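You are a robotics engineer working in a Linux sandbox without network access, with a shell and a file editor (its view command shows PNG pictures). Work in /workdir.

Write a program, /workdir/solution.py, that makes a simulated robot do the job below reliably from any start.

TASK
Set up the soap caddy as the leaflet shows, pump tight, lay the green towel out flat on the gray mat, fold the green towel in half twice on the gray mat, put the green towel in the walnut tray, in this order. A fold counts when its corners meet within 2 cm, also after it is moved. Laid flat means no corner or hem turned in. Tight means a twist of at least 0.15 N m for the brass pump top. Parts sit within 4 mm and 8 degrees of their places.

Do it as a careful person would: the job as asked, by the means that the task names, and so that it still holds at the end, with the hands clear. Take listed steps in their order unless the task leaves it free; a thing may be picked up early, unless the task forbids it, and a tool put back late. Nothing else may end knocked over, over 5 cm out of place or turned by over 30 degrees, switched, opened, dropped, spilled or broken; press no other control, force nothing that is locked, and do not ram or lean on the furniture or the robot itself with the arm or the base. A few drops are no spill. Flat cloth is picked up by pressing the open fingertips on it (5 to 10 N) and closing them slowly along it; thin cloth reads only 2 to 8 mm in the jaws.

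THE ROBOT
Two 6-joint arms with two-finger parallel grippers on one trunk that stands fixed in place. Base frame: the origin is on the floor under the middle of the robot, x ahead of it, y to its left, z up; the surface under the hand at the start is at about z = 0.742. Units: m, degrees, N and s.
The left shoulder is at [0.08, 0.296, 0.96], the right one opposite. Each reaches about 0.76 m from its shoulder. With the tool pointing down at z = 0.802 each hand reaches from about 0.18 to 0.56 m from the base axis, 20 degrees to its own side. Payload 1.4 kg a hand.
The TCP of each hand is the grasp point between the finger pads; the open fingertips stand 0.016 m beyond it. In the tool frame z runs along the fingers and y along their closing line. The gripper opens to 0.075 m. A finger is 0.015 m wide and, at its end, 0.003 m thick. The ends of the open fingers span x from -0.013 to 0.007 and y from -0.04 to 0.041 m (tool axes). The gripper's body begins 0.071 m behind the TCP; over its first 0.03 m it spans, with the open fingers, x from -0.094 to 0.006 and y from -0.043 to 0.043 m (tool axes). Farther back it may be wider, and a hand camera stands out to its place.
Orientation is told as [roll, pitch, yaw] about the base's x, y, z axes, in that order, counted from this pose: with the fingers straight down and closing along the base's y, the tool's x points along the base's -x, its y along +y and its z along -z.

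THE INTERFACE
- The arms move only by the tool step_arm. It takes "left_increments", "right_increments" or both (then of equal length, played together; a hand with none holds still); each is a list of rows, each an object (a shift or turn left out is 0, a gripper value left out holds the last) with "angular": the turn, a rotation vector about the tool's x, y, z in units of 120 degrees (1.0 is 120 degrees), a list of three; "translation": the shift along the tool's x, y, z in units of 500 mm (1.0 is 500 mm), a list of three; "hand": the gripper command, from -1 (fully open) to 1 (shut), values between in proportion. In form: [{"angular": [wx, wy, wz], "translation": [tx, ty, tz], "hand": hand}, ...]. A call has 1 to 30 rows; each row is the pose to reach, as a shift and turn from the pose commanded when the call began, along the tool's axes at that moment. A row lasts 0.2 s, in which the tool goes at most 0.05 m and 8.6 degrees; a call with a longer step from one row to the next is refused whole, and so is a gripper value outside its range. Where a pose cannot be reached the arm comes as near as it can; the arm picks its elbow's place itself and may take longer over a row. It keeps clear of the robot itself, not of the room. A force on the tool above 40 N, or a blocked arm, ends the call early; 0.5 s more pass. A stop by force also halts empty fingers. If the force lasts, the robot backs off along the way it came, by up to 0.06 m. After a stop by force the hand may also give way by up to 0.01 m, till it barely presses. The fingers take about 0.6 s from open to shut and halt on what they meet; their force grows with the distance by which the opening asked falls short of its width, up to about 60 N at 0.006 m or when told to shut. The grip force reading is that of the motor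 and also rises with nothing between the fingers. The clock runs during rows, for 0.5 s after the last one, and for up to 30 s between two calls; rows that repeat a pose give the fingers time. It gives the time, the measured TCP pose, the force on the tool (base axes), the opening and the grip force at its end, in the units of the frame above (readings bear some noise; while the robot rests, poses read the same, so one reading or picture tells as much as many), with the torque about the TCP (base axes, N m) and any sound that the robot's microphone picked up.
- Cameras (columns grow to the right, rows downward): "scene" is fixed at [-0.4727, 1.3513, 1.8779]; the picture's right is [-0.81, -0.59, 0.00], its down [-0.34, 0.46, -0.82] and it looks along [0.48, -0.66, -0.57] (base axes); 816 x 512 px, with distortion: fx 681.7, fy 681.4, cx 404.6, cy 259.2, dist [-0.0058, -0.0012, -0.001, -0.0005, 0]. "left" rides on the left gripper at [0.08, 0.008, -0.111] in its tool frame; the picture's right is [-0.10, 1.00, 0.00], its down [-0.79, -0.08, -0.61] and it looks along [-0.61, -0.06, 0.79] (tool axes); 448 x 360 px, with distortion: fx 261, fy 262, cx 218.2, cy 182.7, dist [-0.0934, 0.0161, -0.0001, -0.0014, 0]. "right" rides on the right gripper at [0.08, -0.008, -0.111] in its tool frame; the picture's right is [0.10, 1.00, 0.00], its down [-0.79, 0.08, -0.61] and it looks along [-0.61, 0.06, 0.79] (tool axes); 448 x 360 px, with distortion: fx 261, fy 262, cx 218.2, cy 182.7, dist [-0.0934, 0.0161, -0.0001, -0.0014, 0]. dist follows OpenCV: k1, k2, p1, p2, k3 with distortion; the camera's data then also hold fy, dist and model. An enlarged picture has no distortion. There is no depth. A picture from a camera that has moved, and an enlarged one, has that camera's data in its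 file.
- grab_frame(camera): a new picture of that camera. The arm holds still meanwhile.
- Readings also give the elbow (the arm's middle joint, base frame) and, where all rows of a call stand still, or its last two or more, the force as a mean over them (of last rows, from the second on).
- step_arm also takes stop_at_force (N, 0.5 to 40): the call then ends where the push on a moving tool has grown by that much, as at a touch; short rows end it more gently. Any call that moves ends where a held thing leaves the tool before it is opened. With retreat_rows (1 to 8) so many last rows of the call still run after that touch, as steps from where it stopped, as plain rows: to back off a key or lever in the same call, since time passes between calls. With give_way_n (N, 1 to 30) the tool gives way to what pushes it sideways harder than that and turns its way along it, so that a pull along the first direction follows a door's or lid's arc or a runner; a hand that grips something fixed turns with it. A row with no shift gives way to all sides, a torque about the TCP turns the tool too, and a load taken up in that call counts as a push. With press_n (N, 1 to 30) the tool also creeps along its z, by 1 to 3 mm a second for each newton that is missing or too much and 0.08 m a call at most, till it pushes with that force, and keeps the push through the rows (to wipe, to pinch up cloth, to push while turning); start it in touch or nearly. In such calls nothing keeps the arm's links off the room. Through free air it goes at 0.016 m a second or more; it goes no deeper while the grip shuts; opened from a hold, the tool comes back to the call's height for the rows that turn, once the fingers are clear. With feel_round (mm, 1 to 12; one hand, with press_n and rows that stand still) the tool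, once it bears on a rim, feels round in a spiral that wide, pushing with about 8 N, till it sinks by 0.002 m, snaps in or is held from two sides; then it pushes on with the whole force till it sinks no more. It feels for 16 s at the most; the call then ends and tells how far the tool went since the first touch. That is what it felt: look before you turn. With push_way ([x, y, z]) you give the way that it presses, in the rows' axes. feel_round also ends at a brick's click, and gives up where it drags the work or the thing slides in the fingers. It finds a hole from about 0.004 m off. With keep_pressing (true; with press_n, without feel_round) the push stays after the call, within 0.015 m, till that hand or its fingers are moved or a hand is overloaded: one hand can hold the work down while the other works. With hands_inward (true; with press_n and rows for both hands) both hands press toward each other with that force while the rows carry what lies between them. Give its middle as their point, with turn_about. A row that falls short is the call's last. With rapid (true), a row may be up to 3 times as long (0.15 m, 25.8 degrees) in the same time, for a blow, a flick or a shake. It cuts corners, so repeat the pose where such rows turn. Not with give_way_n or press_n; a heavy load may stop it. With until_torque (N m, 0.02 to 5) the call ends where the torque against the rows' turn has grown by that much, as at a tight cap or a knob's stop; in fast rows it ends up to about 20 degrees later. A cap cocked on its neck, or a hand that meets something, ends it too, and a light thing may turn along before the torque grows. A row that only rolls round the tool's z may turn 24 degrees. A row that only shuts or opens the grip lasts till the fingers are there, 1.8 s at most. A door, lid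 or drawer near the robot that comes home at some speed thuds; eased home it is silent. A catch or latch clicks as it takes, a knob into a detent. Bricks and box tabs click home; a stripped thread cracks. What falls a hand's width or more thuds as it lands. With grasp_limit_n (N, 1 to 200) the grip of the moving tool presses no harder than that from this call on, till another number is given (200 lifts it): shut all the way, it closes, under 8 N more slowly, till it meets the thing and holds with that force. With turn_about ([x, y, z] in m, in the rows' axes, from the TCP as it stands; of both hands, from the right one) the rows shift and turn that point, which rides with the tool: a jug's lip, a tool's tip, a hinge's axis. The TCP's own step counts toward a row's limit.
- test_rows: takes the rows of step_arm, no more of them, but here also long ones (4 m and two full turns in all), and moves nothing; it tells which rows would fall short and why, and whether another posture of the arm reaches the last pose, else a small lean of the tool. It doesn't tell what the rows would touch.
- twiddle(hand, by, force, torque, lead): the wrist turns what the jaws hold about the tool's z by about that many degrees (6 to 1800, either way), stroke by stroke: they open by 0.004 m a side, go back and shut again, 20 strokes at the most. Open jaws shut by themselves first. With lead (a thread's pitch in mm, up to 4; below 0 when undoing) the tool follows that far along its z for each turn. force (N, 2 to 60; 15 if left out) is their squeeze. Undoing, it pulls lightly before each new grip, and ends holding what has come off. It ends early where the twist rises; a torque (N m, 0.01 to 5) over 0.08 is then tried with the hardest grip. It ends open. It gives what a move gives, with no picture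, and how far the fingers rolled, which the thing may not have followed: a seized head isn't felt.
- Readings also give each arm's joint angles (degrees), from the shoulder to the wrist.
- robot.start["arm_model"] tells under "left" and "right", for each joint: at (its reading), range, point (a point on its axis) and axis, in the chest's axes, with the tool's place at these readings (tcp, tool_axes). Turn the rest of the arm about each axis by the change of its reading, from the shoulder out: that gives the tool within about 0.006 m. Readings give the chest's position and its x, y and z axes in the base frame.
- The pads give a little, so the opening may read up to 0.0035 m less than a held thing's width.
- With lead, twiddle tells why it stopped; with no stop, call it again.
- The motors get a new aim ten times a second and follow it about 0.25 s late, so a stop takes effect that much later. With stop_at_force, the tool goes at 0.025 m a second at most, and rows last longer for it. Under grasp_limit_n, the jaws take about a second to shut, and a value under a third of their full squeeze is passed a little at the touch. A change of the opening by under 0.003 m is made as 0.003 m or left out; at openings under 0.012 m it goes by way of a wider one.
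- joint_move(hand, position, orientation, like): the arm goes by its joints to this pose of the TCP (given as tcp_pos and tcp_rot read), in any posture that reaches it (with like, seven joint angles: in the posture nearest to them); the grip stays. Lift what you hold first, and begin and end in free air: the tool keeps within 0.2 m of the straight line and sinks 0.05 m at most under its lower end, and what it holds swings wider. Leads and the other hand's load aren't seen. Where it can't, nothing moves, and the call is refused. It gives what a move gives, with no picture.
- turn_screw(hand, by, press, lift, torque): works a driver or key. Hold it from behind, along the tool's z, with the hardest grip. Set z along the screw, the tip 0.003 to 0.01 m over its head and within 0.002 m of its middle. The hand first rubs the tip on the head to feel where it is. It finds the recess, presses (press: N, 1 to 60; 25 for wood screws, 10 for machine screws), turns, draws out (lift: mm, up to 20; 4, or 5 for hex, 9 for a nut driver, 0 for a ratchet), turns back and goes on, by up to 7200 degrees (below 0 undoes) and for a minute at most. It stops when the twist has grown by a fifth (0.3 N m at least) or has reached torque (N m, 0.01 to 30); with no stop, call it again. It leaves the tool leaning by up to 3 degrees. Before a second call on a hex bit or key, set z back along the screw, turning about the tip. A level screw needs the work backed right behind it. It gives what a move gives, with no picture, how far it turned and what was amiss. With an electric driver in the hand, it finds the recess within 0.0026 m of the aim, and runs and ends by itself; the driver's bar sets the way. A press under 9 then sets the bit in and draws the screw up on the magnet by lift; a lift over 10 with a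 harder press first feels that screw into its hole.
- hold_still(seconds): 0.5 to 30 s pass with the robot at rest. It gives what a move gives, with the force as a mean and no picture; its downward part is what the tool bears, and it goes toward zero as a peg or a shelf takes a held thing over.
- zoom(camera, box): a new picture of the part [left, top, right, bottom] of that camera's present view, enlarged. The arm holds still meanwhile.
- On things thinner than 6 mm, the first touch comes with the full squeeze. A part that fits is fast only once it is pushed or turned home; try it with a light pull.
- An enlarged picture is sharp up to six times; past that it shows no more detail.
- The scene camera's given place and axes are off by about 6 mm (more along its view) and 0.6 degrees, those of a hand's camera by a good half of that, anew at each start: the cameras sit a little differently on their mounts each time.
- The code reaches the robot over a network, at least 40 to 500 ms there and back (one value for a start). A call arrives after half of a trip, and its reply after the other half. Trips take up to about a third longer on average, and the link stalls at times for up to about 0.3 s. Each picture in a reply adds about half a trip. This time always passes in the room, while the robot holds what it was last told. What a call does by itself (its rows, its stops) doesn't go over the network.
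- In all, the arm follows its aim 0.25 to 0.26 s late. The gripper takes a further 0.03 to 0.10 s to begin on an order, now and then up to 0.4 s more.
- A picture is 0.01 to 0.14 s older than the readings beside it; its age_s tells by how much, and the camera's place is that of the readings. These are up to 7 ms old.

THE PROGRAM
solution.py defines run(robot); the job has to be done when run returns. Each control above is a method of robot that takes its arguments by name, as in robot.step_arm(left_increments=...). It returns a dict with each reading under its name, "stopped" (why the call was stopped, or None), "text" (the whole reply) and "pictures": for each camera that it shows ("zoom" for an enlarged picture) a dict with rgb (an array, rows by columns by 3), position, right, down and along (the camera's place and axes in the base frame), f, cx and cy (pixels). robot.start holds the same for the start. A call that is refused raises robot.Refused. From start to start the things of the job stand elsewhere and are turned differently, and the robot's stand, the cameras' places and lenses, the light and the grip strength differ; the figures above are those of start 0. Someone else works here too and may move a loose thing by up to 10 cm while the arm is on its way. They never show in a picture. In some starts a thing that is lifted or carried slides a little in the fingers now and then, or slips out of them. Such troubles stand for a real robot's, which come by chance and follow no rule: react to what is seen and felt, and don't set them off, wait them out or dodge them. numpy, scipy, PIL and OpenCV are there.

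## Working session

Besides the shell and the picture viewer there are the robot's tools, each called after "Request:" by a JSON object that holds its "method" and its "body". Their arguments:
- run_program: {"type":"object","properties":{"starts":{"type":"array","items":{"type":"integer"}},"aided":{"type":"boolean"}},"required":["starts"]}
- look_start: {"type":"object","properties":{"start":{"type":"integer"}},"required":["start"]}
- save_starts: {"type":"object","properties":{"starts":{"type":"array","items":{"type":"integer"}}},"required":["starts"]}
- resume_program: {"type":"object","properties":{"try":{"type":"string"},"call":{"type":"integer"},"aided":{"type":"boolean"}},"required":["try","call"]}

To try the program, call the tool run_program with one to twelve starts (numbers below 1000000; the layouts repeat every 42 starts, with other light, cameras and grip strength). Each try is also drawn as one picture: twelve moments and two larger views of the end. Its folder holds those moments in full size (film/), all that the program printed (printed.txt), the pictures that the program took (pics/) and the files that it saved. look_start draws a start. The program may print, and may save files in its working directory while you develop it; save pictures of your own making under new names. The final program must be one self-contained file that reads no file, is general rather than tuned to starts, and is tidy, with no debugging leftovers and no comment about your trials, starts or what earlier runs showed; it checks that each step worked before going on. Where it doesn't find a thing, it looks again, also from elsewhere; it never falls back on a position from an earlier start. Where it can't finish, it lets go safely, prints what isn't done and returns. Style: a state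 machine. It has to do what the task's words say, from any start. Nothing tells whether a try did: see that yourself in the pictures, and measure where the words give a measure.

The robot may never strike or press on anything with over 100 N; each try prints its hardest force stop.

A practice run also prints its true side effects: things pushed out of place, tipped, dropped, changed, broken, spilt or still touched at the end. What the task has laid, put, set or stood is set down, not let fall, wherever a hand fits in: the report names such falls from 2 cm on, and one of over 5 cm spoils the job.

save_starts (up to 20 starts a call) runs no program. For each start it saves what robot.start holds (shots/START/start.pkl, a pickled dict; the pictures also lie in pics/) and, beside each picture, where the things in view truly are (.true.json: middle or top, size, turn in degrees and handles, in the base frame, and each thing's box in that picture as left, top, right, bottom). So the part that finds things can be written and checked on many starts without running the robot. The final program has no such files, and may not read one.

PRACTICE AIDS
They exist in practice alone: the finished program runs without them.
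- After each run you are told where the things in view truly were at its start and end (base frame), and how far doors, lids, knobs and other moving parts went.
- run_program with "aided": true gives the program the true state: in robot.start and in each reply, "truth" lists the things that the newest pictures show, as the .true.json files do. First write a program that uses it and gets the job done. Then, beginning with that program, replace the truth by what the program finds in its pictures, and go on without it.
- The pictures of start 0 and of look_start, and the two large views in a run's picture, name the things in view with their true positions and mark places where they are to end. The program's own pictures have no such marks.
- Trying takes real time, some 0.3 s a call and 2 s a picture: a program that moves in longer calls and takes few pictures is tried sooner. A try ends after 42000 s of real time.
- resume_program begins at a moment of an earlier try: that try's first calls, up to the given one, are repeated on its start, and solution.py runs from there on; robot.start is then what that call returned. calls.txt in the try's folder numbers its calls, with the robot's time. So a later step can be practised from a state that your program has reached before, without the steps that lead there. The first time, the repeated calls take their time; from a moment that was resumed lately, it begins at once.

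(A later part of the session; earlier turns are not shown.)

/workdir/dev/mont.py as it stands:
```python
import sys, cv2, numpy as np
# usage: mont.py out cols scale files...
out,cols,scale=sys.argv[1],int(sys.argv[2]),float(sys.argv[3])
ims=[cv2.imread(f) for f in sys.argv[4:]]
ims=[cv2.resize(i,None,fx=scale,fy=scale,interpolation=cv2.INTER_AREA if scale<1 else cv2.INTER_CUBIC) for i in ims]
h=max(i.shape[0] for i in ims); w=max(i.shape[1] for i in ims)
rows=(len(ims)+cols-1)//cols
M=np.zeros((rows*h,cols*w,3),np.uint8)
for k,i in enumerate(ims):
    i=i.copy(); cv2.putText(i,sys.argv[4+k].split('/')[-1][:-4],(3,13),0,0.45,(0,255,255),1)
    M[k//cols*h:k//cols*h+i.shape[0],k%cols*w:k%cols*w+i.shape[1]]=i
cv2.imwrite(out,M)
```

```bash
cd /workdir; mkdir -p dev/src; cat > dev/lib0.py <<'E'
import numpy as np, pickle, time, cv2
from scipy.spatial.transform import Rotation as Rot
D=np.radians
def rx(a): c,s=np.cos(a),np.sin(a); return np.array([[1,0,0],[0,c,-s],[0,s,c]])
def ry(a): c,s=np.cos(a),np.sin(a); return np.array([[c,0,s],[0,1,0],[-s,0,c]])
def rz(a): c,s=np.cos(a),np.sin(a); return np.array([[c,-s,0],[s,c,0],[0,0,1]])
DOWN=np.diag([-1.,1,-1])
SIGN={'left':-1,'right':1}
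def pose(R,p):
    T=np.eye(4); T[:3,:3]=R; T[:3,3]=p; return T
def inv(T): return pose(T[:3,:3].T,-T[:3,:3].T@T[:3,3])
def joints(r,h):
    a=r[h+'_joint angles']; s=SIGN[h]
    return D([s*a[0],a[1],a[3],a[4],s*(a[5]-90),s*a[6]])
def tcp(r,h): return pose(Rot.from_euler('xyz',r[h+'_tcp_rot'],degrees=True).as_matrix()@DOWN,r[h+'_tcp_pos'])
def fk(q,h):
    R1=rz(q[0]); ph=q[1]+q[2]+q[3]
    R=R1@ry(ph)@rx(q[4])@rz(q[5])
    p=np.array([.06,-.3*SIGN[h],.96])+R1@(np.array([.02,0,0])+ry(q[1])@[0,0,.264]+ry(q[1]+q[2])@[-.06,0,.245]+ry(ph)@[0,0,.074])+R@[.044,0,.1663]
    return pose(R,p)
def ik(T,h):
    R=T[:3,:3]; w=T[:3,3]-R@[.044,0,.1663]-[.06,-.3*SIGN[h],.96]
    q1=np.arctan2(w[1],w[0]); M=rz(-q1)@R
    ph=np.arctan2(M[0,2],M[2,2])%(2*np.pi); q5=-np.arcsin(M[1,2]); q6=np.arctan2(M[1,0],M[1,1])
    r=np.hypot(w[0],w[1])-.02-.074*np.sin(ph); z=w[2]-.074*np.cos(ph)
    a,b=.264,np.hypot(.06,.245); c=(r*r+z*z-a*a-b*b)/(2*a*b)
    if abs(c)>1: return None
    e=np.arccos(c); q2=np.arctan2(r,z)-np.arctan2(b*np.sin(e),a+b*c); q3=e+np.arctan2(.06,.245)
    q=np.array([q1,q2,q3,ph-q2-q3,q5,q6])
    if abs(q[3])>D(85) or abs(q5)>D(85) or abs(q6)>D(115) or q3>D(160): return None
    return q
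def tool(p,yaw=0,tilt=0,side=0): return pose(rz(D(yaw))@DOWN@ry(-D(tilt))@rx(D(side)),p)
class Bot:
    def __init__(s,robot):
        s.robot=robot; s.r=robot.start; s.cmd={h:tcp(s.r,h) for h in SIGN}; s.log=[]
    def rows(s,h,Ts,v=.04,w=7):
        out=[]; A=s.cmd[h]; I=inv(A)
        for B in Ts:
            rv=Rot.from_matrix(A[:3,:3].T@B[:3,:3]).as_rotvec(); d=B[:3,3]-A[:3,3]
            n=max(1,int(np.ceil(max(np.linalg.norm(d)/v,np.linalg.norm(rv)/D(w)))))
            for i in range(1,n+1): out.append(pose(A[:3,:3]@Rot.from_rotvec(rv*i/n).as_matrix(),A[:3,3]+d*i/n))
            A=B
        return out
    def play(s,P,grip=None,**kw):
        n=len(next(iter(P.values())))
        for k in range(0,n,30):
            a={}
            for h,Ts in P.items():
                I=inv(s.cmd[h]); rows=[]
                for i,T in enumerate(Ts[k:k+30]):
                    E=I@T; row={'translation':(E[:3,3]/.5).tolist(),'angular':(Rot.from_matrix(E[:3,:3]).as_rotvec()/D(120)).tolist()}
                    if grip is not None: row['hand']=float(np.clip(1-2*(grip if np.isscalar(grip) else grip[k+i])/.075,-1,1))
                    rows.append(row)
                a[h+'_increments']=rows; s.cmd[h]=Ts[k:k+30][-1]
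            s.r=s.robot.step_arm(**a,**kw)
            s.log.append(dict(kind='move',cmd=dict(s.cmd),r=s.r))
            if s.r['stopped']: print('STOP',s.r['stopped']); break
        return s.r
    def go(s,h,*Ts,v=.04,w=7,**kw): return s.play({h:s.rows(h,Ts,v,w)},**kw)
    def pic(s,cam,box=None,tag=''):
        r=s.robot.grab_frame(camera=cam) if box is None else s.robot.zoom(camera=cam,box=[int(b) for b in box])
        p=next(iter(r['pictures'].values()))
        s.log.append(dict(kind='pic',cam=cam,box=box,pic=p,r=s.r,truth=r.get('truth'),tag=tag,cmd=dict(s.cmd)))
        return p
    def save(s): pickle.dump(s.log,open('log.pkl','wb'))
def campose(p): return pose(np.c_[p['right'],p['down'],p['along']],p['position'])
def proj(p,X):
    d=(np.array(X)-p['position'])@campose(p)[:3,:3]
    return np.stack([p['cx']+p['f']*d[...,0]/d[...,2], p['cy']+p.get('fy',p['f'])*d[...,1]/d[...,2]],-1)
E
cat dev/lib0.py > solution.py; cat >> solution.py <<'E'
def run(robot):
    b=Bot(robot)
    tr={t['name']:t for t in robot.start['truth']}
    c=np.array(tr['marble soap caddy']['centre'])
    rng=np.random.default_rng(1)
    b.pic('scene',[0,0,816,512])
    for h in ('left','right'):
        M=inv(tcp(robot.start,h))@campose(robot.start['pictures'][h])
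        if h=='left': b.go('right',tool([.3,-.25,.98]))
        else: b.go('left',tool([.15,.62,1.0],60))
        n=0
        for it in range(20000):
            if h=='left': yaw,tilt,side=rng.uniform(-100,100),rng.uniform(-40,40),rng.uniform(-15,15)
            else: yaw,tilt,side=rng.uniform(0,120),rng.uniform(-10,50),rng.uniform(-15,15)
            T=tool([0,0,0],yaw,tilt,side); C=T@M
            ray=C[:3,:3]@[0,-.36,1]; ray/=np.linalg.norm(ray)
            T[:3,3]=c-ray*rng.uniform(.24,.36 if h=='left' else .45)-C[:3,3]
            C=T@M
            if T[2,3]<.885 or C[2,3]<.9 or T[0,3]>.50 or (T@[-.1,0,-.2,1])[0]>.6: continue
            if h=='left' and T[1,3]<.1: continue
            path=b.rows(h,[T])
            if any(ik(P,h) is None for P in path): continue
            b.go(h,T,T)
            E=inv(T)@tcp(b.r,h)
            print(h,np.round(np.degrees(joints(b.r,h)),1),np.round(np.degrees(joints(b.r,h)-ik(T,h)),1),np.round((tcp(b.r,h)-T)[:3,3]*1000,1),np.round((tcp(b.r,h)-fk(joints(b.r,h),h))[:3,3]*1000,1))
            b.pic(h,[0,0,448,360]); b.pic(h,[105,0,330,180])
            n+=1
            if n>=(36 if h=='left' else 14): break
    b.save()
E
```

```text
(no output)
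```

Request:
{"method": "run_program", "body": {"starts": [0], "aided": true}}

```text
start 0: the program ran to its end; ended at 138 s after 153 calls; force stops 0; side effects: none; picture: runs/006_start0/film.png
truly, at the start (base frame, m): square soap bottle middle [0.246, 0.501, 0.785], turned -20.0 degrees; votive candle middle [0.324, 0.486, 0.765], turned -176.0 degrees; soap dish middle [0.208, 0.345, 0.749], turned -14.0 degrees; guest soap middle [0.222, 0.265, 0.751], turned 6.0 degrees; brass pump top middle [0.443, 0.532, 0.755], turned -149.0 degrees; green towel middle [0.533, -0.331, 0.759], its own corners [[0.515, -0.233, 0.743], [0.481, -0.344, 0.743], [0.479, -0.415, 0.763], [0.588, -0.232, 0.743]], 34% lying open; gray mat top [0.355, 0.005, 0.742], turned -90.0 degrees; walnut tray top [0.293, -0.38, 0.746], turned -101.0 degrees; marble soap caddy middle [0.35, 0.31, 0.751], turned -90.0 degrees; pump stand middle [0.399, 0.433, 0.76], turned -90.0 degrees; soap caddy leaflet middle [0.685, 0.189, 0.873], turned -96.0 degrees; walnut tray middle [0.293, -0.38, 0.751], turned -101.0 degrees
truly, at the end (base frame, m): square soap bottle middle [0.246, 0.501, 0.785], turned -20.0 degrees; votive candle middle [0.324, 0.486, 0.765], turned -176.0 degrees; soap dish middle [0.208, 0.345, 0.749], turned -14.0 degrees; guest soap middle [0.222, 0.265, 0.751], turned 6.0 degrees; brass pump top middle [0.443, 0.532, 0.755], turned -149.0 degrees; green towel middle [0.533, -0.331, 0.759], its own corners [[0.515, -0.233, 0.743], [0.481, -0.344, 0.743], [0.479, -0.415, 0.763], [0.588, -0.232, 0.743]], 34% lying open; gray mat top [0.355, 0.005, 0.742], turned -90.0 degrees; walnut tray top [0.293, -0.38, 0.746], turned -101.0 degrees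; marble soap caddy middle [0.35, 0.31, 0.751], turned -90.0 degrees; pump stand middle [0.399, 0.433, 0.76], turned -90.0 degrees; walnut tray middle [0.293, -0.38, 0.751], turned -101.0 degrees
11.8   6.2 113.3  54.6 -14.8 -55.6] [-12.1  31.  -25.   10.  -12.8 -48.4] [ 80.1 -53.6  -8.7] [-0.2  0.1 -0. ]
left [-10.6  46.1  61.9  87.1  -5.1   9.6] [ 17.3  20.8 -34.1  12.4  15.1 -51.7] [ 52.6  10.7 -15.4] [ 0.   0.4 -0.2]
left [-20.7  46.8  64.4  85.4 -15.   -1.8] [ 14.8  36.9 -54.   26.3  11.6 -57.5] [ 84.2 -31.1 -18.2] [-0.4 -0.   0.1]
left [ -53.3   -5.9  147.2   34.1  -44.4 -101.9] [-103.5   15.8    4.   -18.1  -82.7 -164.2] [  37.2 -207.   -51.6] [ 0.   0.3 -0.1]
left [-21.1  33.3  83.3  71.9 -15.6 -10.6] [  1.4  34.8 -37.7  14.9   0.5 -66.2] [ 66.9 -66.5 -33.3] [-0.1  0.3  0.2]
left [-21.2  21.1 106.7  54.8 -21.6 -74. ] [-12.4  31.2 -25.2  12.3 -12.7 -79.1] [ 71.8 -89.3 -40.8] [0.6 0.  0.1]
left [-20.9  55.7  56.8  87.1 -16.  -17. ] [ 20.5  38.7 -62.9  30.5  16.  -70.4] [ 99.1 -31.1 -29.1] [0.2 0.1 0.1]
right [66.8  8.1 99.6 51.8 14.  46.1] [-15.3 -21.8  23.9   5.4 -11.6  -1.7] [  43.8 -146.6    8.5] [ 0.3  0.3 -0. ]
right [63.5  9.5 98.9 50.4 10.2 38.7] [ -2.2 -33.1  45.4  -5.5   7.6  27.2] [ -46.5 -147.7    5.8] [ 0.1 -0.4 -0.3]
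right [65.1  9.5 99.  50.  12.1 41. ] [-27.4 -18.6   9.5  14.4 -28.6  -2.5] [  97.6 -127.7   40.1] [ 0.  -0.   0.1]
right [65.1  9.5 99.  50.  12.1 41. ] [ -6.8 -23.1  15.9  21.8  -1.4  28.7] [ -24.7 -144.2   49. ] [0.1 0.1 0.1]
right [65.1  9.5 99.  50.  12.1 41. ] [-10.9 -50.5  61.9  -6.9 -13.5  -8.4] [ -16.9 -215.2   67.6] [0.1 0.1 0.1]
right [ 47.6  11.5 102.4  43.  -17.3 -30.4] [-16.3 -37.1  41.2   7.2 -14.5 -12.8] [ -20.2 -210.4   52.9] [-0.1 -0.2 -0.5]
right [ 44.1 -17.1 112.   56.  -13.5 -24. ] [-25.6 -31.2   9.9  31.1 -21.7 -19.6] [   1.2 -204.1   72.9] [ 0.1 -0.4 -0.3]
right [ 47.    4.3  96.2  58.  -12.1  -1.7] [-19.2 -33.6  29.3  14.2 -15.6 -15.8] [  -5.5 -209.2   64.7] [-0.2 -0.2  0. ]
right [ 19.8  30.9  76.2  79.4 -43.7 -90. ] [-22.9 -13.2  10.   35.6  -6.2 -32. ] [ -12.2 -206.5   43.4] [ 0.3  0.1 -0.5]
right [ 47.4  18.1  80.8  66.3 -14.2 -35.6] [-17.  -47.2  65.7  -7.4 -13.4 -15.7] [  -7.3 -207.7   53.8] [-0.2  0.2 -0.1]
right [ 70.3  -2.4 105.6  51.9  15.   42.1] [-11.  -43.9  38.8   8.  -14.6  -8.3] [  -5.8 -208.1   76.3] [ 0.3  0.2 -0.3]
right [ 27.1 -23.3 130.1  42.5 -31.  -35. ] [-34.5 -32.5   4.4  46.5 -27.2 -25.7] [  -5.3 -208.7   73.2] [-0.2  0.2  0.1]
right [ 24.3   5.5 111.6  47.9 -41.  -65.6] [-26.4 -22.4  11.7  36.9 -16.6 -27.7] [ -15.2 -209.4   52.1] [-0.4  0.1 -0.1]
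right [ 27.4  10.5 100.1  56.9 -36.5 -42.8] [-24.5 -22.   15.1  30.1 -14.9 -25.5] [ -12.  -209.3   54.1] [-0.3  0.4  0.1]
```

```bash
cd /workdir; ls runs/006_start0; head -8 runs/006_start0/printed.txt; python3 -c "
import pickle,re
L=pickle.load(open('runs/006_start0/log.pkl','rb'))
n=0
for i,e in enumerate(L):
    if e['kind']=='move':
        x=[l for l in e['r']['text'].split('\n') if not re.match('left_|right_|chest|clock|.* joints allow',l)]
        if x and n<14: print(i,x); n+=1
"
```

```text
calls.txt
film
film.png
log.pkl
pics
printed.txt
solution.py
left [-25.8 -32.9 140.7  52.5 -18.8 -26.5] [15.2 13.6 -9.9 -3.2 13.3 14.4] [29.9 -6.4 13.8] [-0.1  0.2 -0.1]
left [ 0.3 44.3 68.1 87.1  5.9 39.8] [ -1.4  15.7 -18.4  11.2   2.1   0.7] [ 26.8 -13.3 -17.5] [-0.3 -0.  -0.2]
left [  8.2  -4.9 127.6  46.2  12.2  40.3] [ -2.7  16.7 -13.    6.    0.5  -1.3] [29.6 -8.7 -4. ] [-0.1 -0.1 -0.2]
left [-15.1  16.7 108.9  58.5  -5.5  59.7] [  2.2  11.7 -12.8   8.3   5.9   2.9] [ 22.4 -11.   -8.6] [-0.2  0.1 -0. ]
left [ -8.7  22.2 101.2  66.9 -14.1 -98.5] [  0.9  14.2 -14.4   7.9   3.7   3.6] [ 26.  -11.3 -13.8] [-0.   0.1 -0.2]
left [ -4.7 -13.  122.4  58.3  -4.  -27.2] [  3.1  17.7 -12.6   3.4   4.7   3. ] [37.3 -4.8  3.7] [0.  0.1 0.1]
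left [  4.1  21.1  89.9  77.3   1.1 -61.6] [ -1.4  15.8 -15.3   8.4   1.6   0.9] [ 32.6  -8.6 -11.8] [-0.1  0.   0.2]
left [23.9 28.3 86.4 83.1 23.1 98.5] [ -5.1  14.4 -14.7   7.7  -1.   -4.4] [ 33.7 -10.2 -16.1] [-0.   0.2 -0.2]
2 ["left hand out of reach, approached as far as the arm can: row 5 (row 5: the arm would meet the robot's body; short by 0.012 m and 4.0 degrees)"]
65 ['left hand out of reach, approached as far as the arm can: row 10 (row 10: joint 4 at its end (1 is at the shoulder); short by 0.003 m and 1.0 degrees)']
68 ['left hand out of reach, approached as far as the arm can: row 5 (row 5: joint 4 at its end (1 is at the shoulder); short by 0.002 m and 7.0 degrees)']
71 ['left hand out of reach, approached as far as the arm can: row 1 (row 1: joint 4 at its end (1 is at the shoulder); short by 0.012 m and 5.0 degrees)']
74 ['left hand out of reach, approached as far as the arm can: row 17 (row 17: joint 6 at its end (1 is at the shoulder); short by 0.003 m and 3.0 degrees)']
86 ['left hand out of reach, approached as far as the arm can: row 10 (row 10: joint 6 at its end (1 is at the shoulder); short by 0.007 m and 4.0 degrees)']
92 ['left hand out of reach, approached as far as the arm can: row 11 (row 11: joint 4 at its end (1 is at the shoulder); short by 0.005 m and 4.0 degrees)']
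98 ["left hand out of reach, approached as far as the arm can: row 15 (row 15: the arm would meet the robot's body; short by 0.012 m and 7.0 degrees)"]
107 ['left hand out of reach, approached as far as the arm can: row 11 (row 11: joint 4 at its end (1 is at the shoulder); short by 0.006 m and 7.0 degrees)']
110 ["left hand out of reach, approached as far as the arm can: row 12 (row 12: the arm would meet the robot's body; short by 0.011 m and 4.0 degrees)"]
111 ['right hand out of reach, approached as far as the arm can: row 9 (row 9: the arm would meet the other arm; short by 0.035 m and 4.0 degrees)']
114 ['right hand out of reach, approached as far as the arm can: row 1 (row 1: the arm would meet the other arm; short by 0.008 m and 2.0 degrees)']
117 ['right hand out of reach, approached as far as the arm can: row 1 (row 1: the arm would meet the other arm; short by 0.029 m and 5.0 degrees)']
120 ['right hand out of reach, approached as far as the arm can: row 1 (row 1: the arm would meet the other arm; short by 0.029 m and 5.0 degrees)']
```

```bash
cd /workdir; P=runs/006_start0/pics; ls $P | grep png | sed -n 4,20p | tr '\n' ' '; python3 dev/mont.py dev/a.png 4 0.9 $(ls $P/*zoom.png | sed -n 4,15p)
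```

```text
001_zoom.png 004_zoom.png 005_zoom.png 008_zoom.png 009_zoom.png 011_zoom.png 012_zoom.png 014_zoom.png 015_zoom.png 018_zoom.png 019_zoom.png 021_zoom.png 022_zoom.png 025_zoom.png 026_zoom.png 029_zoom.png 030_zoom.png 
```

View /workdir/dev/a.png

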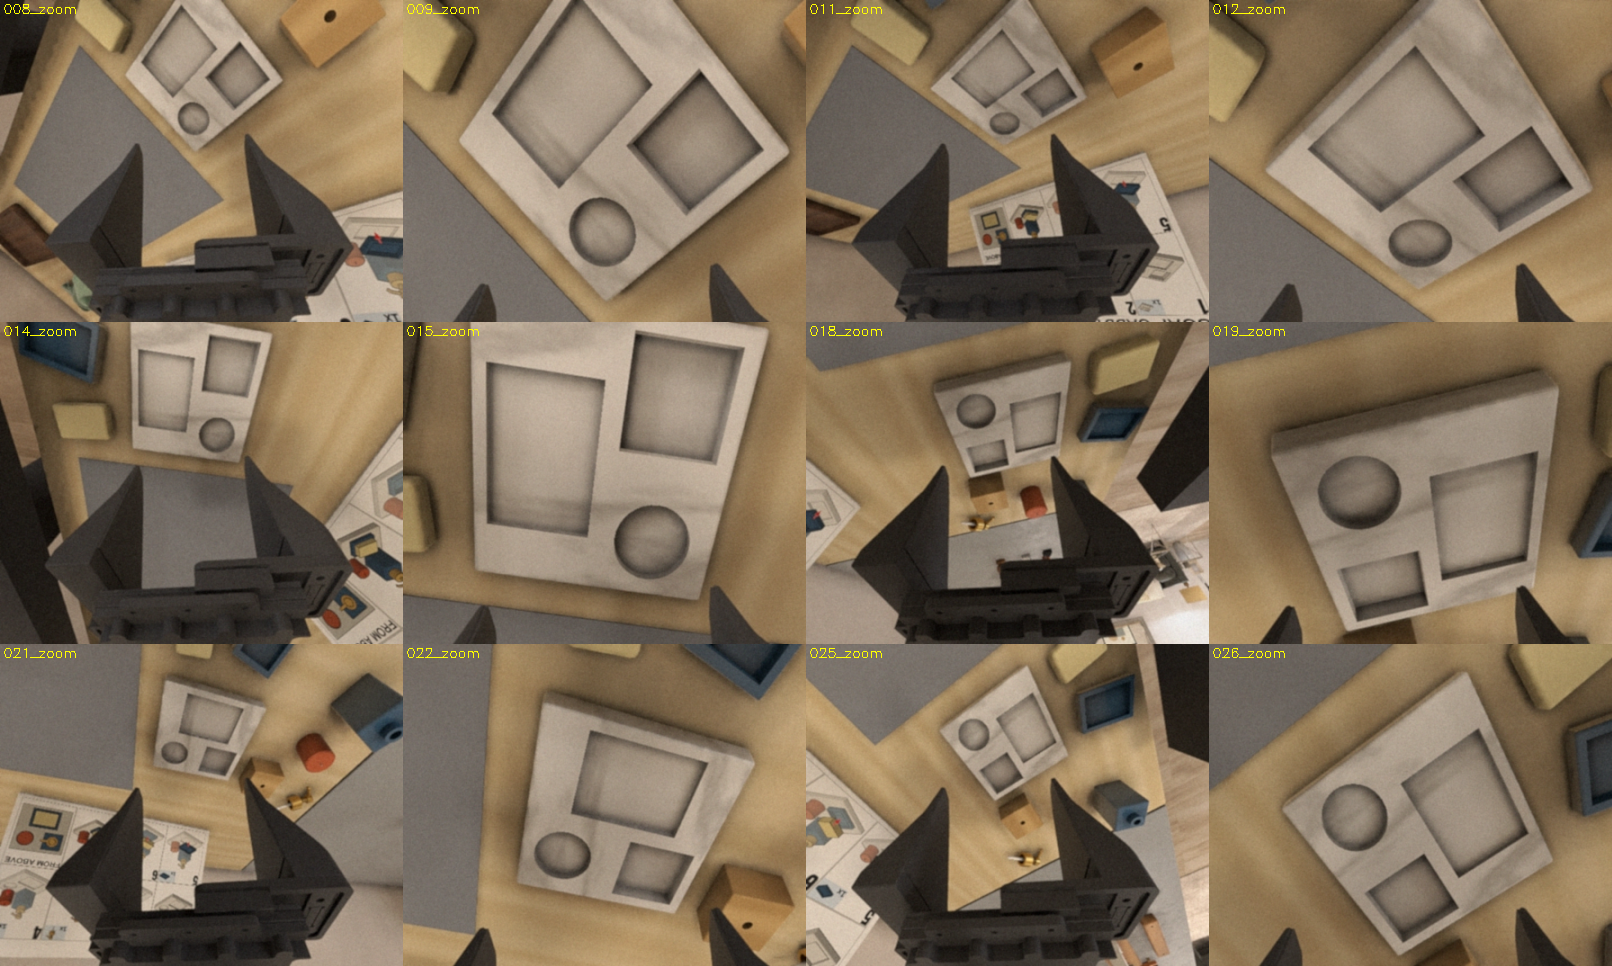

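```bash
cd /workdir; cat > dev/rect.py <<'E'
import sys; sys.path.insert(0,'dev')
from lib0 import *
import json
p=json.load(open('runs/005_start4/pics/006_zoom.json')); p={k:np.array(v) for k,v in p.items()}
im=cv2.imread('runs/005_start4/pics/006_zoom.png')
n=900; s=.0002
u,v=np.meshgrid(np.arange(n),np.arange(n))
X=np.stack([.4-(v-n/2)*s,.41-(u-n/2)*s,np.full(u.shape,.762)],-1)
m=proj(p,X).astype(np.float32)
o=cv2.remap(im,m[...,0],m[...,1],cv2.INTER_CUBIC)
for i in range(0,n,50):
    o[i,::4]=0; o[::4,i]=0; cv2.putText(o,str(i//5),(i,10),0,.35,(0,0,255)); cv2.putText(o,str(i//5),(0,i),0,.35,(0,0,255))
cv2.imwrite('dev/a.png',o)
E
python3 dev/rect.py
```

```text
(no output)
```

View /workdir/dev/a.png

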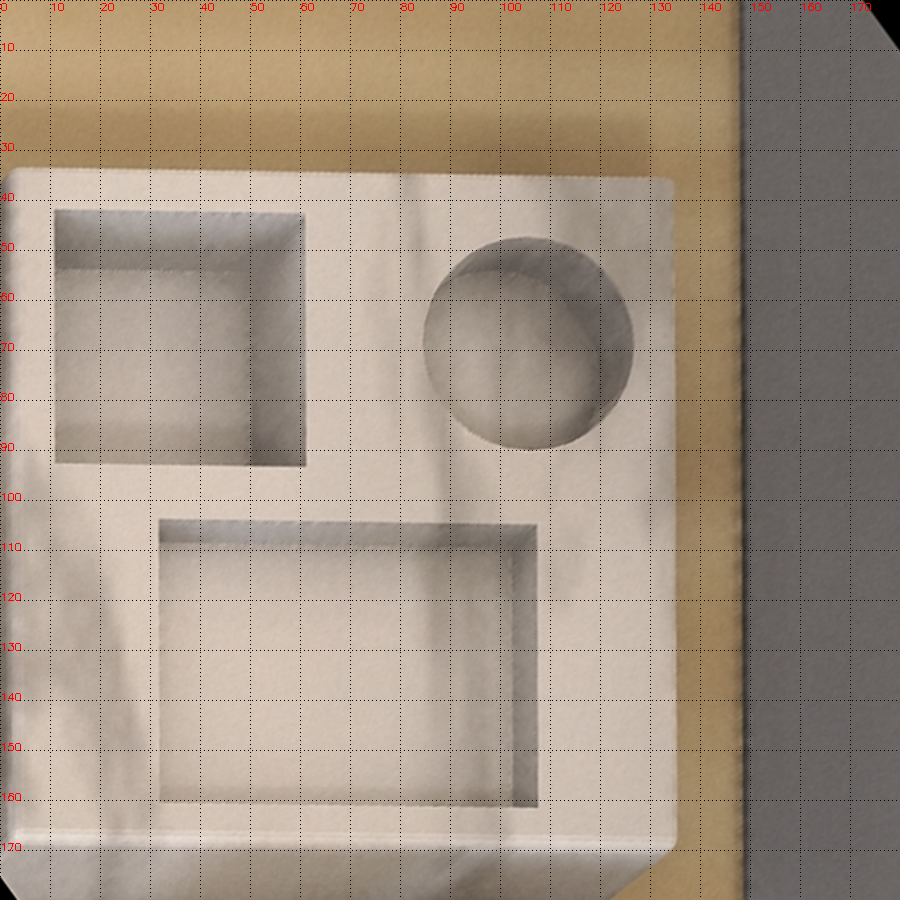

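```bash
cd /workdir; cat > dev/cal1.py <<'E'
import sys; sys.path.insert(0,'dev')
from lib0 import *
from scipy.optimize import least_squares
np.set_printoptions(precision=2,suppress=True,linewidth=170)
def rect_pts(cx,cy,a,b,n=10):
    t=np.linspace(-.85,.85,n); P=[];N=[]
    for s in (1,-1):
        P+= [np.c_[cx+s*a/2+0*t,cy+t*b/2],np.c_[cx+t*a/2,cy+s*b/2+0*t]]; N+=[np.tile([s,0],(n,1)),np.tile([0,s],(n,1))]
    return np.vstack(P),np.vstack(N)
G0=np.array([.035,.033,.051,.051,.034,-.037,.043,-.031,0,.057,.077])
def rims(g):
    a=np.linspace(0,2*np.pi,30,endpoint=False); n=np.c_[np.cos(a),np.sin(a)]
    A=rect_pts(*g[:4]); B=(g[4:6]+n*g[6]/2,n); C=rect_pts(*g[7:11])
    P=np.vstack([A[0],B[0],C[0]]); N=np.vstack([A[1],B[1],C[1]])
    return np.c_[P,0*P[:,0]],np.c_[N,0*P[:,0]]
def prj(C,p,X):
    d=(X-C[:3,3])@C[:3,:3]; return np.stack([p['cx']+p['f']*d[...,0]/d[...,2],p['cy']+p['f']*d[...,1]/d[...,2]],-1)
def pert(C,x): return C@pose(Rot.from_rotvec(x[3:]).as_matrix(),x[:3])
def samp(g,U): return cv2.remap(g,U[...,0].astype(np.float32),U[...,1].astype(np.float32),cv2.INTER_LINEAR,borderMode=cv2.BORDER_CONSTANT,borderValue=np.nan)
def search(g,C,p,X,N,rad,thr):
    u=prj(C,p,X); t=prj(C,p,X+np.cross(N,[0,0,1])*1e-4)-u; n=np.c_[-t[:,1],t[:,0]]; n/=np.linalg.norm(n,axis=1)[:,None]
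    n*=np.sign(((prj(C,p,X+N*1e-4)-u)*n).sum(1))[:,None]
    s=np.arange(-rad-1,rad+1.01,.25); pr=samp(g,u[:,None]+n[:,None]*s[None,:,None])
    d=pr[:,8:]-pr[:,:-8]; ok=np.isfinite(d).all(1); d=np.nan_to_num(d); k=d.argmax(1)
    ok&=(d.max(1)>thr)&(k>0)&(k<d.shape[1]-1)&(((X-C[:3,3])@C[:3,2])>.02)
    return u+n*s[4:-4][k][:,None],n,ok
def coarse(p,c):
    g=np.log(p['rgb'].astype(np.float32).mean(2)+10); C=campose(p)
    n=260; u,v=np.meshgrid(np.arange(n),np.arange(n))
    X=np.stack([c[0]+(u-n/2)*.001,c[1]+(v-n/2)*.001,np.full(u.shape,.762)],-1)
    o=cv2.GaussianBlur(samp(g,prj(C,p,X)),(0,0),1.2)
    gx=np.nan_to_num(cv2.Sobel(o,cv2.CV_32F,1,0)); gy=np.nan_to_num(cv2.Sobel(o,cv2.CV_32F,0,1)); m=np.hypot(gx,gy)+.15; gx/=m; gy/=m
    P,N=rims(G0); best=(-9,)
    for a in D(np.arange(-8,9,2)):
        for sc in (.9,.93,.96,1,1.04,1.07,1.1):
            Q=np.round((P@rz(a).T)[:,:2]*sc*1000).astype(int)+n//2; M=N@rz(a).T; S=np.zeros((101,101),np.float32)
            for q,m in zip(Q,M): S+=gx[q[1]-50:q[1]+51,q[0]-50:q[0]+51]*m[0]+gy[q[1]-50:q[1]+51,q[0]-50:q[0]+51]*m[1]
            k=np.unravel_index(S.argmax(),S.shape)
            if S.max()/len(P)>best[0]: best=(S.max()/len(P),(P@rz(a).T)*sc+[c[0]+(k[1]-50)*.001,c[1]+(k[0]-50)*.001,.762])
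    return best[0],prj(C,p,best[1])
if __name__=='__main__':
  run=sys.argv[1]
  L=pickle.load(open(f'runs/{run}/log.pkl','rb'))
  pics=[e for e in L if e['kind']=='pic' and e['cam']!='scene']
  tr={t['name']:t for e in L if e['kind']=='pic' for t in e['truth']}
  c=np.array(tr['marble soap caddy']['centre'])+[0,0,.011]; m=np.array(tr['gray mat']['top'])
  MP,MN=rect_pts(m[0],m[1],.31,.41,25); MP=np.c_[MP,0*MP[:,0]+.742]; MN=np.c_[MN,0*MN[:,0]]
  out=[]
  for a,b in zip(pics[::2],pics[1::2]):
    p=a['pic']; z=b['pic']; C0=campose(p); P,N=rims(G0); X=P+c
    sc,U=coarse(p,c)
    if sc<.35: print('low',sc); continue
    W=np.array([1/.01]*3+[1/.06]*3)
    x=least_squares(lambda x:np.r_[(prj(pert(C0,x),p,X)-U).ravel()*.2,x*W],np.zeros(6)).x
    gs=[np.log(cv2.GaussianBlur(q['rgb'].astype(np.float32).mean(2),(0,0),.7)+10) for q in (p,z)]
    f=cv2.GaussianBlur(p['rgb'].astype(np.float32),(0,0),.7); ch=(f[...,0]-f[...,2])/100
    for rad in (6,4,2.5,2):
        C=pert(C0,x); ob=[]
        for q,g in zip((p,z),gs):
            u,n,ok=search(g,C,q,X,N,rad,.04); ob.append((q,ok,u[ok],n[ok],X[ok]))
        if rad<6:
            u,n,ok=search(ch,C,p,MP,MN,rad+2,.15); ok&=(u[:,1]<150)|(u[:,0]<40)|(u[:,0]>400)|((u[:,0]>170)&(u[:,0]<265)&(u[:,1]<255)); ob.append((p,ok,u[ok],n[ok],MP[ok]))
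        fun=lambda x:np.concatenate([((prj(pert(C0,x),q,Y)-u)*n).sum(1) for q,_,u,n,Y in ob]+[x*W*.1])
        r=least_squares(fun,x,loss='soft_l1',f_scale=.3); x=r.x
    C=pert(C0,x); h=a['cam']; T=tcp(a['r'],h); Tt=C@inv(C0)@T
    print(h,'%.2f'%sc,[int(o[1].sum()) for o in ob],'%.2f'%np.median(abs(r.fun)),np.degrees(joints(a['r'],h)).round(),'dtcp',((Tt-T)[:3,3]*1000).round(1),'rot',np.degrees(Rot.from_matrix(Tt[:3,:3]@T[:3,:3].T).as_rotvec()).round(1))
    out.append(dict(h=h,q=joints(a['r'],h),C=C,C0=C0,T=T,ob=[({k:v for k,v in o[0].items() if k!='rgb'},)+o[1:] for o in ob],c=c,J=r.jac))
  pickle.dump(out,open(f'dev/cal_{run}.pkl','wb'))
E
python3 dev/cal1.py 006_start0
```

```text
left 0.74 [110, 110, 27] 0.27 [-26. -33. 141.  53. -19. -26.] dtcp [-0.8  4.8 -2.7] rot [ 2.1 -0.6 -1.9]
left 0.84 [109, 90, 63] 0.33 [ 0. 44. 68. 87.  6. 40.] dtcp [3.4 0.4 1.5] rot [ 0.1 -0.4 -2.6]
left 0.83 [110, 110, 53] 0.50 [  8.  -5. 128.  46.  12.  40.] dtcp [-1.2  1.1 -1.7] rot [ 0.9 -0.5 -2.2]
left 0.85 [103, 103, 10] 0.40 [-15.  17. 109.  58.  -6.  60.] dtcp [4.2 1.8 2.8] rot [ 0.9  0.1 -2.2]
left 0.81 [110, 104, 14] 0.39 [ -9.  22. 101.  67. -14. -98.] dtcp [-0.6 -2.9  0.4] rot [ 1.5  0.3 -2.7]
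left 0.83 [110, 109, 27] 0.26 [ -5. -13. 122.  58.  -4. -27.] dtcp [-4.2  0.6 -2.6] rot [ 1.9 -0.8 -2.3]
left 0.84 [109, 106, 22] 0.28 [  4.  21.  90.  77.   1. -62.] dtcp [-2.2 -3.1  0.4] rot [ 1.6 -0.4 -2.9]
left 0.80 [109, 109, 54] 0.27 [24. 28. 86. 83. 23. 98.] dtcp [ 3.3 -0.4  0.2] rot [-0.1 -0.8 -2.6]
left 0.77 [110, 109, 20] 0.28 [-21.  -2. 126.  51. -22. -85.] dtcp [-2.6  1.2 -1.9] rot [ 2.5 -0.1 -2.1]
left 0.77 [110, 110, 33] 0.27 [-16. -33. 141.  50. -13. -44.] dtcp [-2.4  1.9 -3.4] rot [ 2.4 -0.5 -1.8]
left 0.84 [109, 109, 45] 0.48 [  8.  14. 100.  72.  12.  88.] dtcp [ 3.7 -0.2  1.1] rot [ 0.1 -0.1 -2.7]
left 0.83 [110, 100, 27] 0.25 [ 15.  29.  85.  78.  12. -14.] dtcp [-1.5 -3.3  2.7] rot [ 1.6 -0.8 -2.5]
left 0.85 [107, 98, 19] 0.26 [ 15.  38.  85.  75.  11. -45.] dtcp [-0.2 -3.4  0.8] rot [ 0.8 -0.3 -2.8]
left 0.84 [100, 110, 51] 0.27 [ 0. 42. 71. 84.  4. 26.] dtcp [2.9 1.8 1. ] rot [ 0.2 -0.2 -2.3]
left 0.81 [108, 107, 21] 0.30 [  3. -11. 136.  37.   4. -11.] dtcp [-2.7 -0.1 -2.1] rot [ 1.7 -0.3 -2. ]
left 0.86 [110, 106, 55] 0.39 [-14.  39.  73.  86.  -7.  31.] dtcp [4.5 1.6 2.6] rot [ 0.2  0.1 -2.2]
left 0.81 [110, 110, 23] 0.30 [ -3. -24. 144.  36.  -3. -19.] dtcp [-2.4  1.5 -3.1] rot [ 2.  -0.4 -2.1]
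left 0.83 [110, 110, 27] 0.38 [ -7. -12. 126.  53.  -5.  -8.] dtcp [-3.1  2.5 -1.4] rot [ 1.5 -0.7 -1.9]
left 0.81 [110, 110, 66] 0.26 [ 15. -19. 134.  49.  16.  51.] dtcp [-1.   0.6 -1.9] rot [ 0.9 -0.4 -2.1]
left 0.84 [109, 98, 30] 0.30 [-13.  19.  91.  77.  -6.  51.] dtcp [4.4 1.2 3.2] rot [ 0.6  0.1 -2.3]
left 0.75 [108, 108, 49] 0.26 [ 33. -15. 138.  47.  30.  52.] dtcp [-0.6 -1.3 -3.5] rot [ 0.6 -0.5 -2. ]
left 0.85 [109, 109, 18] 0.48 [  4.  42.  68.  87.   3. -21.] dtcp [0.7 0.2 1.6] rot [ 0.7 -0.4 -2.7]
left 0.86 [109, 103, 21] 0.44 [ 1. 45. 66. 88.  3.  3.] dtcp [1.9 1.9 2.3] rot [ 0.4 -0.4 -2.4]
left 0.86 [110, 103, 21] 0.46 [ 1. 45. 66. 88.  3.  3.] dtcp [2.1 1.7 2.3] rot [ 0.4 -0.3 -2.4]
left 0.82 [110, 108, 24] 0.49 [  -8.   15.  101.   67.  -10. -117.] dtcp [-0.1 -1.8  0.1] rot [ 1.3  0.9 -2.4]
left 0.81 [110, 105, 16] 0.48 [-19.  14. 111.  53. -20. -33.] dtcp [-2.5  3.1  1. ] rot [ 1.6 -0.3 -2.4]
left 0.72 [96, 89, 14] 0.48 [ -7.  42.  74.  76.  -9. -22.] dtcp [-0.   0.1  2.6] rot [ 0.5 -0.7 -3.1]
left 0.85 [110, 109, 22] 0.28 [ 14.  30.  85.  74.  10. -39.] dtcp [-1.9 -3.9  0.6] rot [ 1.7 -0.4 -2.8]
left 0.82 [110, 109, 18] 0.49 [  -9.   29.   92.   72.  -15. -117.] dtcp [ 1.1 -2.   1.7] rot [ 0.8  0.7 -2.6]
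left 0.82 [110, 104, 21] 0.29 [-12.   6. 113.  55. -15. -56.] dtcp [-3.8  0.9 -0.9] rot [ 2.3 -0.3 -2.1]
left 0.72 [95, 87, 31] 0.51 [-11.  46.  62.  87.  -5.  10.] dtcp [2.3 3.  2.3] rot [-0.  -0.4 -2.4]
left 0.68 [93, 90, 31] 0.49 [-21.  47.  64.  85. -15.  -2.] dtcp [2.7 3.2 3.3] rot [-0.1 -0.2 -2.7]
left 0.52 [91, 98, 31] 0.50 [ -53.   -6.  147.   34.  -44. -102.] dtcp [ 2.7  5.7 -2.1] rot [ 3.3 -0.7 -1.6]
left 0.69 [93, 89, 27] 0.48 [-21.  33.  83.  72. -16. -11.] dtcp [-1.2  1.7  2. ] rot [ 0.7 -1.3 -3. ]
left 0.77 [108, 97, 22] 0.48 [-21.  21. 107.  55. -22. -74.] dtcp [-2.6  1.6  0.1] rot [ 2.  -0.1 -2.6]
left 0.65 [88, 85, 23] 0.50 [-21.  56.  57.  87. -16. -17.] dtcp [1.8 3.  3.9] rot [ 0.  -0.5 -2.7]
low 0.2823894
low 0.24959414
low 0.25669086
low 0.3072946
low 0.2630407
right 0.72 [110, 109, 47] 0.26 [ 48.  12. 102.  43. -17. -30.] dtcp [-7.4 -1.7 -1.3] rot [ 1.3 -0.9  0.1]
right 0.62 [97, 98, 54] 0.28 [ 44. -17. 112.  56. -14. -24.] dtcp [-10.1   0.6  -0.5] rot [ 1.3 -1.1  0.5]
right 0.54 [89, 86, 52] 0.26 [ 47.   4.  96.  58. -12.  -2.] dtcp [-10.4   1.8  -0.5] rot [ 1.2 -1.4 -0.3]
right 0.55 [82, 107, 52] 0.28 [ 20.  31.  76.  79. -44. -90.] dtcp [-1.8 -3.8 -2.2] rot [ 1.4 -1.2 -0.2]
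right 0.68 [106, 96, 49] 0.26 [ 47.  18.  81.  66. -14. -36.] dtcp [-6.1 -3.  -1.4] rot [ 1.5 -0.7 -0.1]
low 0.30634353
right 0.53 [77, 100, 56] 0.27 [ 27. -23. 130.  42. -31. -35.] dtcp [-6.8 -1.4  0.7] rot [ 1.1 -1.3  0.5]
right 0.51 [77, 102, 51] 0.29 [ 24.   6. 112.  48. -41. -66.] dtcp [-3.3 -1.8 -0. ] rot [ 1.1 -0.9  0.3]
right 0.63 [89, 109, 52] 0.26 [ 27.  10. 100.  57. -36. -43.] dtcp [-4.5 -4.5  0.1] rot [ 1.4 -1.1 -0.1]
```

```bash
cd /workdir; cat > dev/cal2.py <<'E'
import sys; sys.path.insert(0,'dev')
from cal1 import *
def chain(q,h):
    R1=rz(q[0]); ph=q[1]+q[2]+q[3]; R4=R1@ry(ph); R5=R4@rx(q[4]); R=R5@rz(q[5])
    p1=np.array([.06,-.3*SIGN[h],.96]); p2=p1+R1@[.02,0,0]; p3=p2+R1@ry(q[1])@[0,0,.264]; p4=p3+R1@ry(q[1]+q[2])@[-.06,0,.245]; p5=p4+R4@[0,0,.074]
    P=np.array([p1,p2,p3,p4,p5,p5]); A=np.array([[0,0,1],R1[:,1],R1[:,1],R1[:,1],R4[:,0],R[:,2]])
    coms=[(1.4,(p2+p3)/2,1),(1.0,(p3+p4)/2,2),(.5,(p4+p5)/2,3),(.4,p5,4),(.7,p5+R@[0.005,0,.07],5)]
    tau=np.zeros(6)
    for m,c,k in coms:
        for j in range(k+1): tau[j]+=np.cross(c-P[j],[0,0,-9.81*m])@A[j]
    return P,A,tau
O=pickle.load(open(f'dev/cal_{sys.argv[1]}.pkl','rb'))
h=sys.argv[2]
O=[o for o in O if o['h']==h]
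for o in O: o['P'],o['A'],o['tau']=chain(o['q'],h); o['F']=fk(o['q'],h)
names=dict(off=6,cam=6,geo=11,grav=4,base=6,f=3,tool=3,back=4,link=3,mat=2)
def unpack(x,use):
    d={k:np.zeros(n) for k,n in names.items()}; i=0
    for k in use: d[k]=x[i:i+names[k]]; i+=names[k]
    return d
def cam(o,d):
    dq=d['off'].copy(); dq[1:5]+=d['grav']*o['tau'][1:5]/[6,3,.5,.3]+d['back']*np.tanh(o['tau'][1:5]/[.5,.3,.05,.05])
    T=fk(o['q']+dq,h); P=o['P']
    for k in range(3): v=P[k+2]-P[k+1]; T[:3,3]+=d['link'][k]*v/np.linalg.norm(v)
    B=pose(np.eye(3),P[0])
    return pert(pert(B,d['base'])@inv(B)@T@inv(o['F'])@o['C0'],d['cam'])
def res(x,use):
    d=unpack(x,use); out=[]; X=rims(G0+d['geo'])[0]
    for o in O:
        C=cam(o,d)
        for k,(p,ok,u,n,Y) in enumerate(o['ob']):
            if k<2: Y=X[ok]+o['c']
            else: Y=Y+(Y-(o['c']+[.005,-.305,0]))*np.r_[d['mat'],0]
            p=dict(p,f=p['f']*(1+d['f'][0]),cx=p['cx']+d['f'][1]*100,cy=p['cy']+d['f'][2]*100)
            out.append(((prj(C,p,Y)-u)*n).sum(1))
    return np.concatenate(out+[x*20])
for use in (['off','cam','geo','mat'],['off','cam','geo','mat','f'],['off','cam','geo','mat','f','grav'],['off','cam','geo','mat','f','grav','back'],['off','cam','geo','mat','f','grav','back','base','link']):
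    r=least_squares(res,np.zeros(sum(names[k] for k in use)),args=(use,),loss='soft_l1',f_scale=.5,x_scale=.01)
    d=unpack(r.x,use)
    print(use,'med',np.median(abs(r.fun)),'p90',np.percentile(abs(r.fun),90))
    for k in use: print('   ',k,d[k]*1000 if k!='geo' else (G0+d[k])*1000)
E
python3 dev/cal2.py 006_start0 left
```

```text
['off', 'cam', 'geo', 'mat'] med 0.7079283120856974 p90 1.9750281984999183
    off [  9.    -2.11  18.34   1.91 -17.34 210.06]
    cam [ -23.33   -0.64   -5.13  -21.31  112.82 -137.36]
    geo [ 25.1   41.08  50.79  51.03  25.87 -30.85  42.76 -40.21   5.78  57.38  77.56]
    mat [-5.04 26.31]
['off', 'cam', 'geo', 'mat', 'f'] med 0.6882760195139643 p90 1.966296125594825
    off [  9.34  -2.31  18.68   1.41 -17.36 223.95]
    cam [ -25.16   -0.2    -4.61  -18.26  120.44 -147.66]
    geo [ 25.21  41.21  50.83  51.06  25.93 -30.75  42.78 -40.17   5.94  57.41  77.63]
    mat [ 1.1  26.77]
    f [-0.37 -3.48 -9.9 ]
['off', 'cam', 'geo', 'mat', 'f', 'grav'] med 0.4885915885440771 p90 1.3906391169891021
    off [  2.11   0.64  25.58   5.88 -17.78  30.43]
    cam [  1.29  -2.79  -4.47 -10.97  -4.43   3.25]
    geo [ 31.46  38.97  50.98  51.09  31.6  -32.99  42.88 -34.33   4.29  57.41  77.73]
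    mat [12.54 15.64]
    f [ 1.55 -3.43 -8.78]
    grav [ -4.05 -13.36   7.26  -9.05]
['off', 'cam', 'geo', 'mat', 'f', 'grav', 'back'] med 0.45178551938743317 p90 1.3238465177588776
    off [  2.07  16.49  15.05   8.   -18.14  -3.99]
    cam [  5.4   -3.57  -2.56 -11.95 -24.57  29.54]
    geo [ 30.79  39.05  51.02  51.03  30.98 -32.84  42.86 -35.     4.26  57.41  77.57]
    mat [12.9  16.65]
    f [-2.87 -4.02 -8.56]
    grav [ -1.68 -14.95   6.    -8.73]
    back [-23.43  15.05   2.2    1.1 ]
['off', 'cam', 'geo', 'mat', 'f', 'grav', 'back', 'base', 'link'] med 0.3908338279758777 p90 1.1520119595900091
    off [ 31.77  41.57  12.55  10.41 -17.96  10.69]
    cam [  2.78   0.27   0.43  -8.45 -12.73  16.93]
    geo [ 32.39  25.71  49.28  49.35  32.25 -43.72  41.34 -31.32  -7.55  55.57  74.97]
    mat [-24.97 -25.17]
    f [-0.83 -4.17 -7.32]
    grav [12.04 -3.94  8.9   8.35]
    back [-49.52  12.55   2.7    1.1 ]
    base [ 11.46  -9.77  -3.1    0.26 -27.69 -36.71]
    link [-6.39 -4.59  0.71]
```

```bash
cd /workdir; cat > dev/cal3.py <<'E'
import sys; sys.path.insert(0,'dev')
from cal1 import *
O=pickle.load(open(f'dev/cal_006_start0.pkl','rb'))
for o in O[:26]:
    s=''
    for k,(p,ok,u,n,Y) in enumerate(o['ob']):
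        r=((prj(o['C'],p,Y)-u)*n).sum(1)
        if k<2:
            g=abs(r)<2; sh=np.linalg.lstsq(np.c_[n,np.ones(len(n))][g],r[g],rcond=None)[0]; s+=f" {sh} {np.median(abs(r-np.c_[n,np.ones(len(n))]@sh)):.2f} {p['age_s']}"
        else:
            idx=np.arange(100)[ok]//25; s+=str([round(float(np.median(r[idx==j])),1) if (idx==j).sum()>3 else None for j in range(4)])
    a,b=o['ob'][0][0],o['ob'][1][0]
    print(s,(a['position']-b['position'])*1e3,(a['along']-b['along'])*1e3)
E
python3 dev/cal3.py
```

```text
 [0.06 0.31 0.2 ] 0.27 0.048 [-0.16 -0.17  0.19] 0.39 0.048[0.2, 0.3, None, None] [0. 0. 0.] [0.1 0.1 0.1]
 [0.17 0.35 0.3 ] 0.37 0.048 [-0.2  -0.12  0.16] 0.59 0.049[0.2, -0.2, -0.2, 0.3] [0.1 0.  0. ] [0. 0. 0.]
 [0.67 0.79 0.18] 0.28 0.046 [-0.24 -0.42  0.15] 0.49 0.023[0.0, -0.2, -0.2, 0.2] [0.2 0.  0.2] [ 0.3 -0.1  0.4]
 [0.07 0.39 0.08] 0.28 0.022 [-0.2  -0.21  0.1 ] 0.46 0.032[None, -0.5, None, None] [0. 0. 0.] [0. 0. 0.]
 [-0.06  0.26  0.43] 0.28 0.032 [-0.17 -0.37  0.25] 0.48 0.042[None, 0.9, None, None] [0.  0.1 0.1] [0. 0. 0.]
 [0.05 0.21 0.24] 0.27 0.043 [-0.21 -0.19  0.16] 0.39 0.03[-0.0, 0.2, None, None] [-0.1  0.   0. ] [ 0.  -0.1  0. ]
 [-0.09  0.17  0.27] 0.36 0.028 [-0.23 -0.32  0.24] 0.57 0.038[0.1, 0.4, None, None] [ 0.  -0.1  0. ] [0.  0.2 0. ]
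 [0.19 0.28 0.16] 0.29 0.037 [-0.07 -0.34  0.07] 0.36 0.047[0.2, -0.0, 0.3, 0.1] [0.  0.  0.1] [0.  0.1 0. ]
 [0.03 0.16 0.28] 0.28 0.021 [-0.23 -0.38  0.19] 0.46 0.031[None, 0.7, None, None] [0. 0. 0.] [-0.1  0.   0. ]
 [0.01 0.29 0.22] 0.24 0.029 [-0.25 -0.26  0.2 ] 0.40 0.049[0.1, 0.5, None, None] [0. 0. 0.] [0. 0. 0.]
 [0.03 0.26 0.17] 0.34 0.031 [ 0.   -0.38  0.16] 0.43 0.041[None, -0.5, None, 0.0] [ 0.1 -0.2  0. ] [-0.6  0.  -0.1]
 [-0.12  0.07  0.17] 0.29 0.045 [ 0.07 -0.11  0.04] 0.33 0.023[0.1, -0.2, None, None] [0. 0. 0.] [0.  0.1 0. ]
 [-0.07  0.19  0.3 ] 0.37 0.026 [-0.19 -0.15  0.26] 0.56 0.036[None, 0.1, None, None] [0.  0.1 0.1] [0.  0.1 0. ]
 [0.16 0.23 0.21] 0.28 0.039 [-0.2  -0.04  0.16] 0.57 0.049[0.0, 0.2, -0.2, 0.2] [0. 0. 0.] [ 0.1  0.  -0.1]
 [0.09 0.29 0.24] 0.25 0.038 [-0.2  -0.26  0.13] 0.44 0.048[0.3, -0.0, None, None] [0. 0. 0.] [0.  0.1 0. ]
 [0.24 0.31 0.31] 0.39 0.04 [-0.05  0.05  0.37] 0.61 0.05[-0.0, 0.0, -0.3, 0.2] [0. 0. 0.] [0. 0. 0.]
 [0.05 0.33 0.21] 0.21 0.028 [-0.18 -0.25  0.15] 0.42 0.038[0.4, 0.3, None, None] [0.  0.  0.1] [ 0.1 -0.2  0. ]
 [0.07 0.28 0.21] 0.28 0.023 [-0.12 -0.18  0.19] 0.44 0.024[0.2, 0.0, None, None] [0. 0. 0.] [0.  0.1 0. ]
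 [0.17 0.27 0.14] 0.20 0.031 [-0.1  -0.19  0.06] 0.37 0.041[-0.2, -0.3, -0.1, 0.6] [0. 0. 0.] [0. 0. 0.]
 [0.14 0.33 0.22] 0.31 0.04 [-0.08 -0.31  0.08] 0.42 0.05[0.4, -0.0, None, None] [0. 0. 0.] [-0.1  0.   0. ]
 [0.17 0.38 0.13] 0.28 0.036 [-0.03 -0.24  0.04] 0.32 0.047[-0.1, -0.2, -0.2, 0.2] [0. 0. 0.] [0. 0. 0.]
 [0.07 0.24 0.24] 0.38 0.046 [-0.14 -0.08  0.19] 0.55 0.023[None, 0.5, None, None] [ 0.  -0.1  0. ] [-0.1  0.   0. ]
 [-0.03  0.2   0.23] 0.33 0.043 [-0.06 -0.16  0.15] 0.60 0.02[0.7, 0.2, None, None] [0. 0. 0.] [0. 0. 0.]
 [-0.01  0.23  0.24] 0.31 0.046 [-0.23 -0.14  0.12] 0.60 0.033[1.0, 0.2, None, None] [0. 0. 0.] [0. 0. 0.]
 [0.16 0.19 0.31] 0.34 0.048 [-0.03 -0.39  0.33] 0.47 0.025[None, 0.7, None, None] [0. 0. 0.] [0.2 0.  0. ]
 [0.09 0.27 0.26] 0.28 0.018 [-0.27 -0.16  0.09] 0.57 0.029[None, 0.5, None, None] [0. 0. 0.] [ 0.  -0.1  0. ]
```

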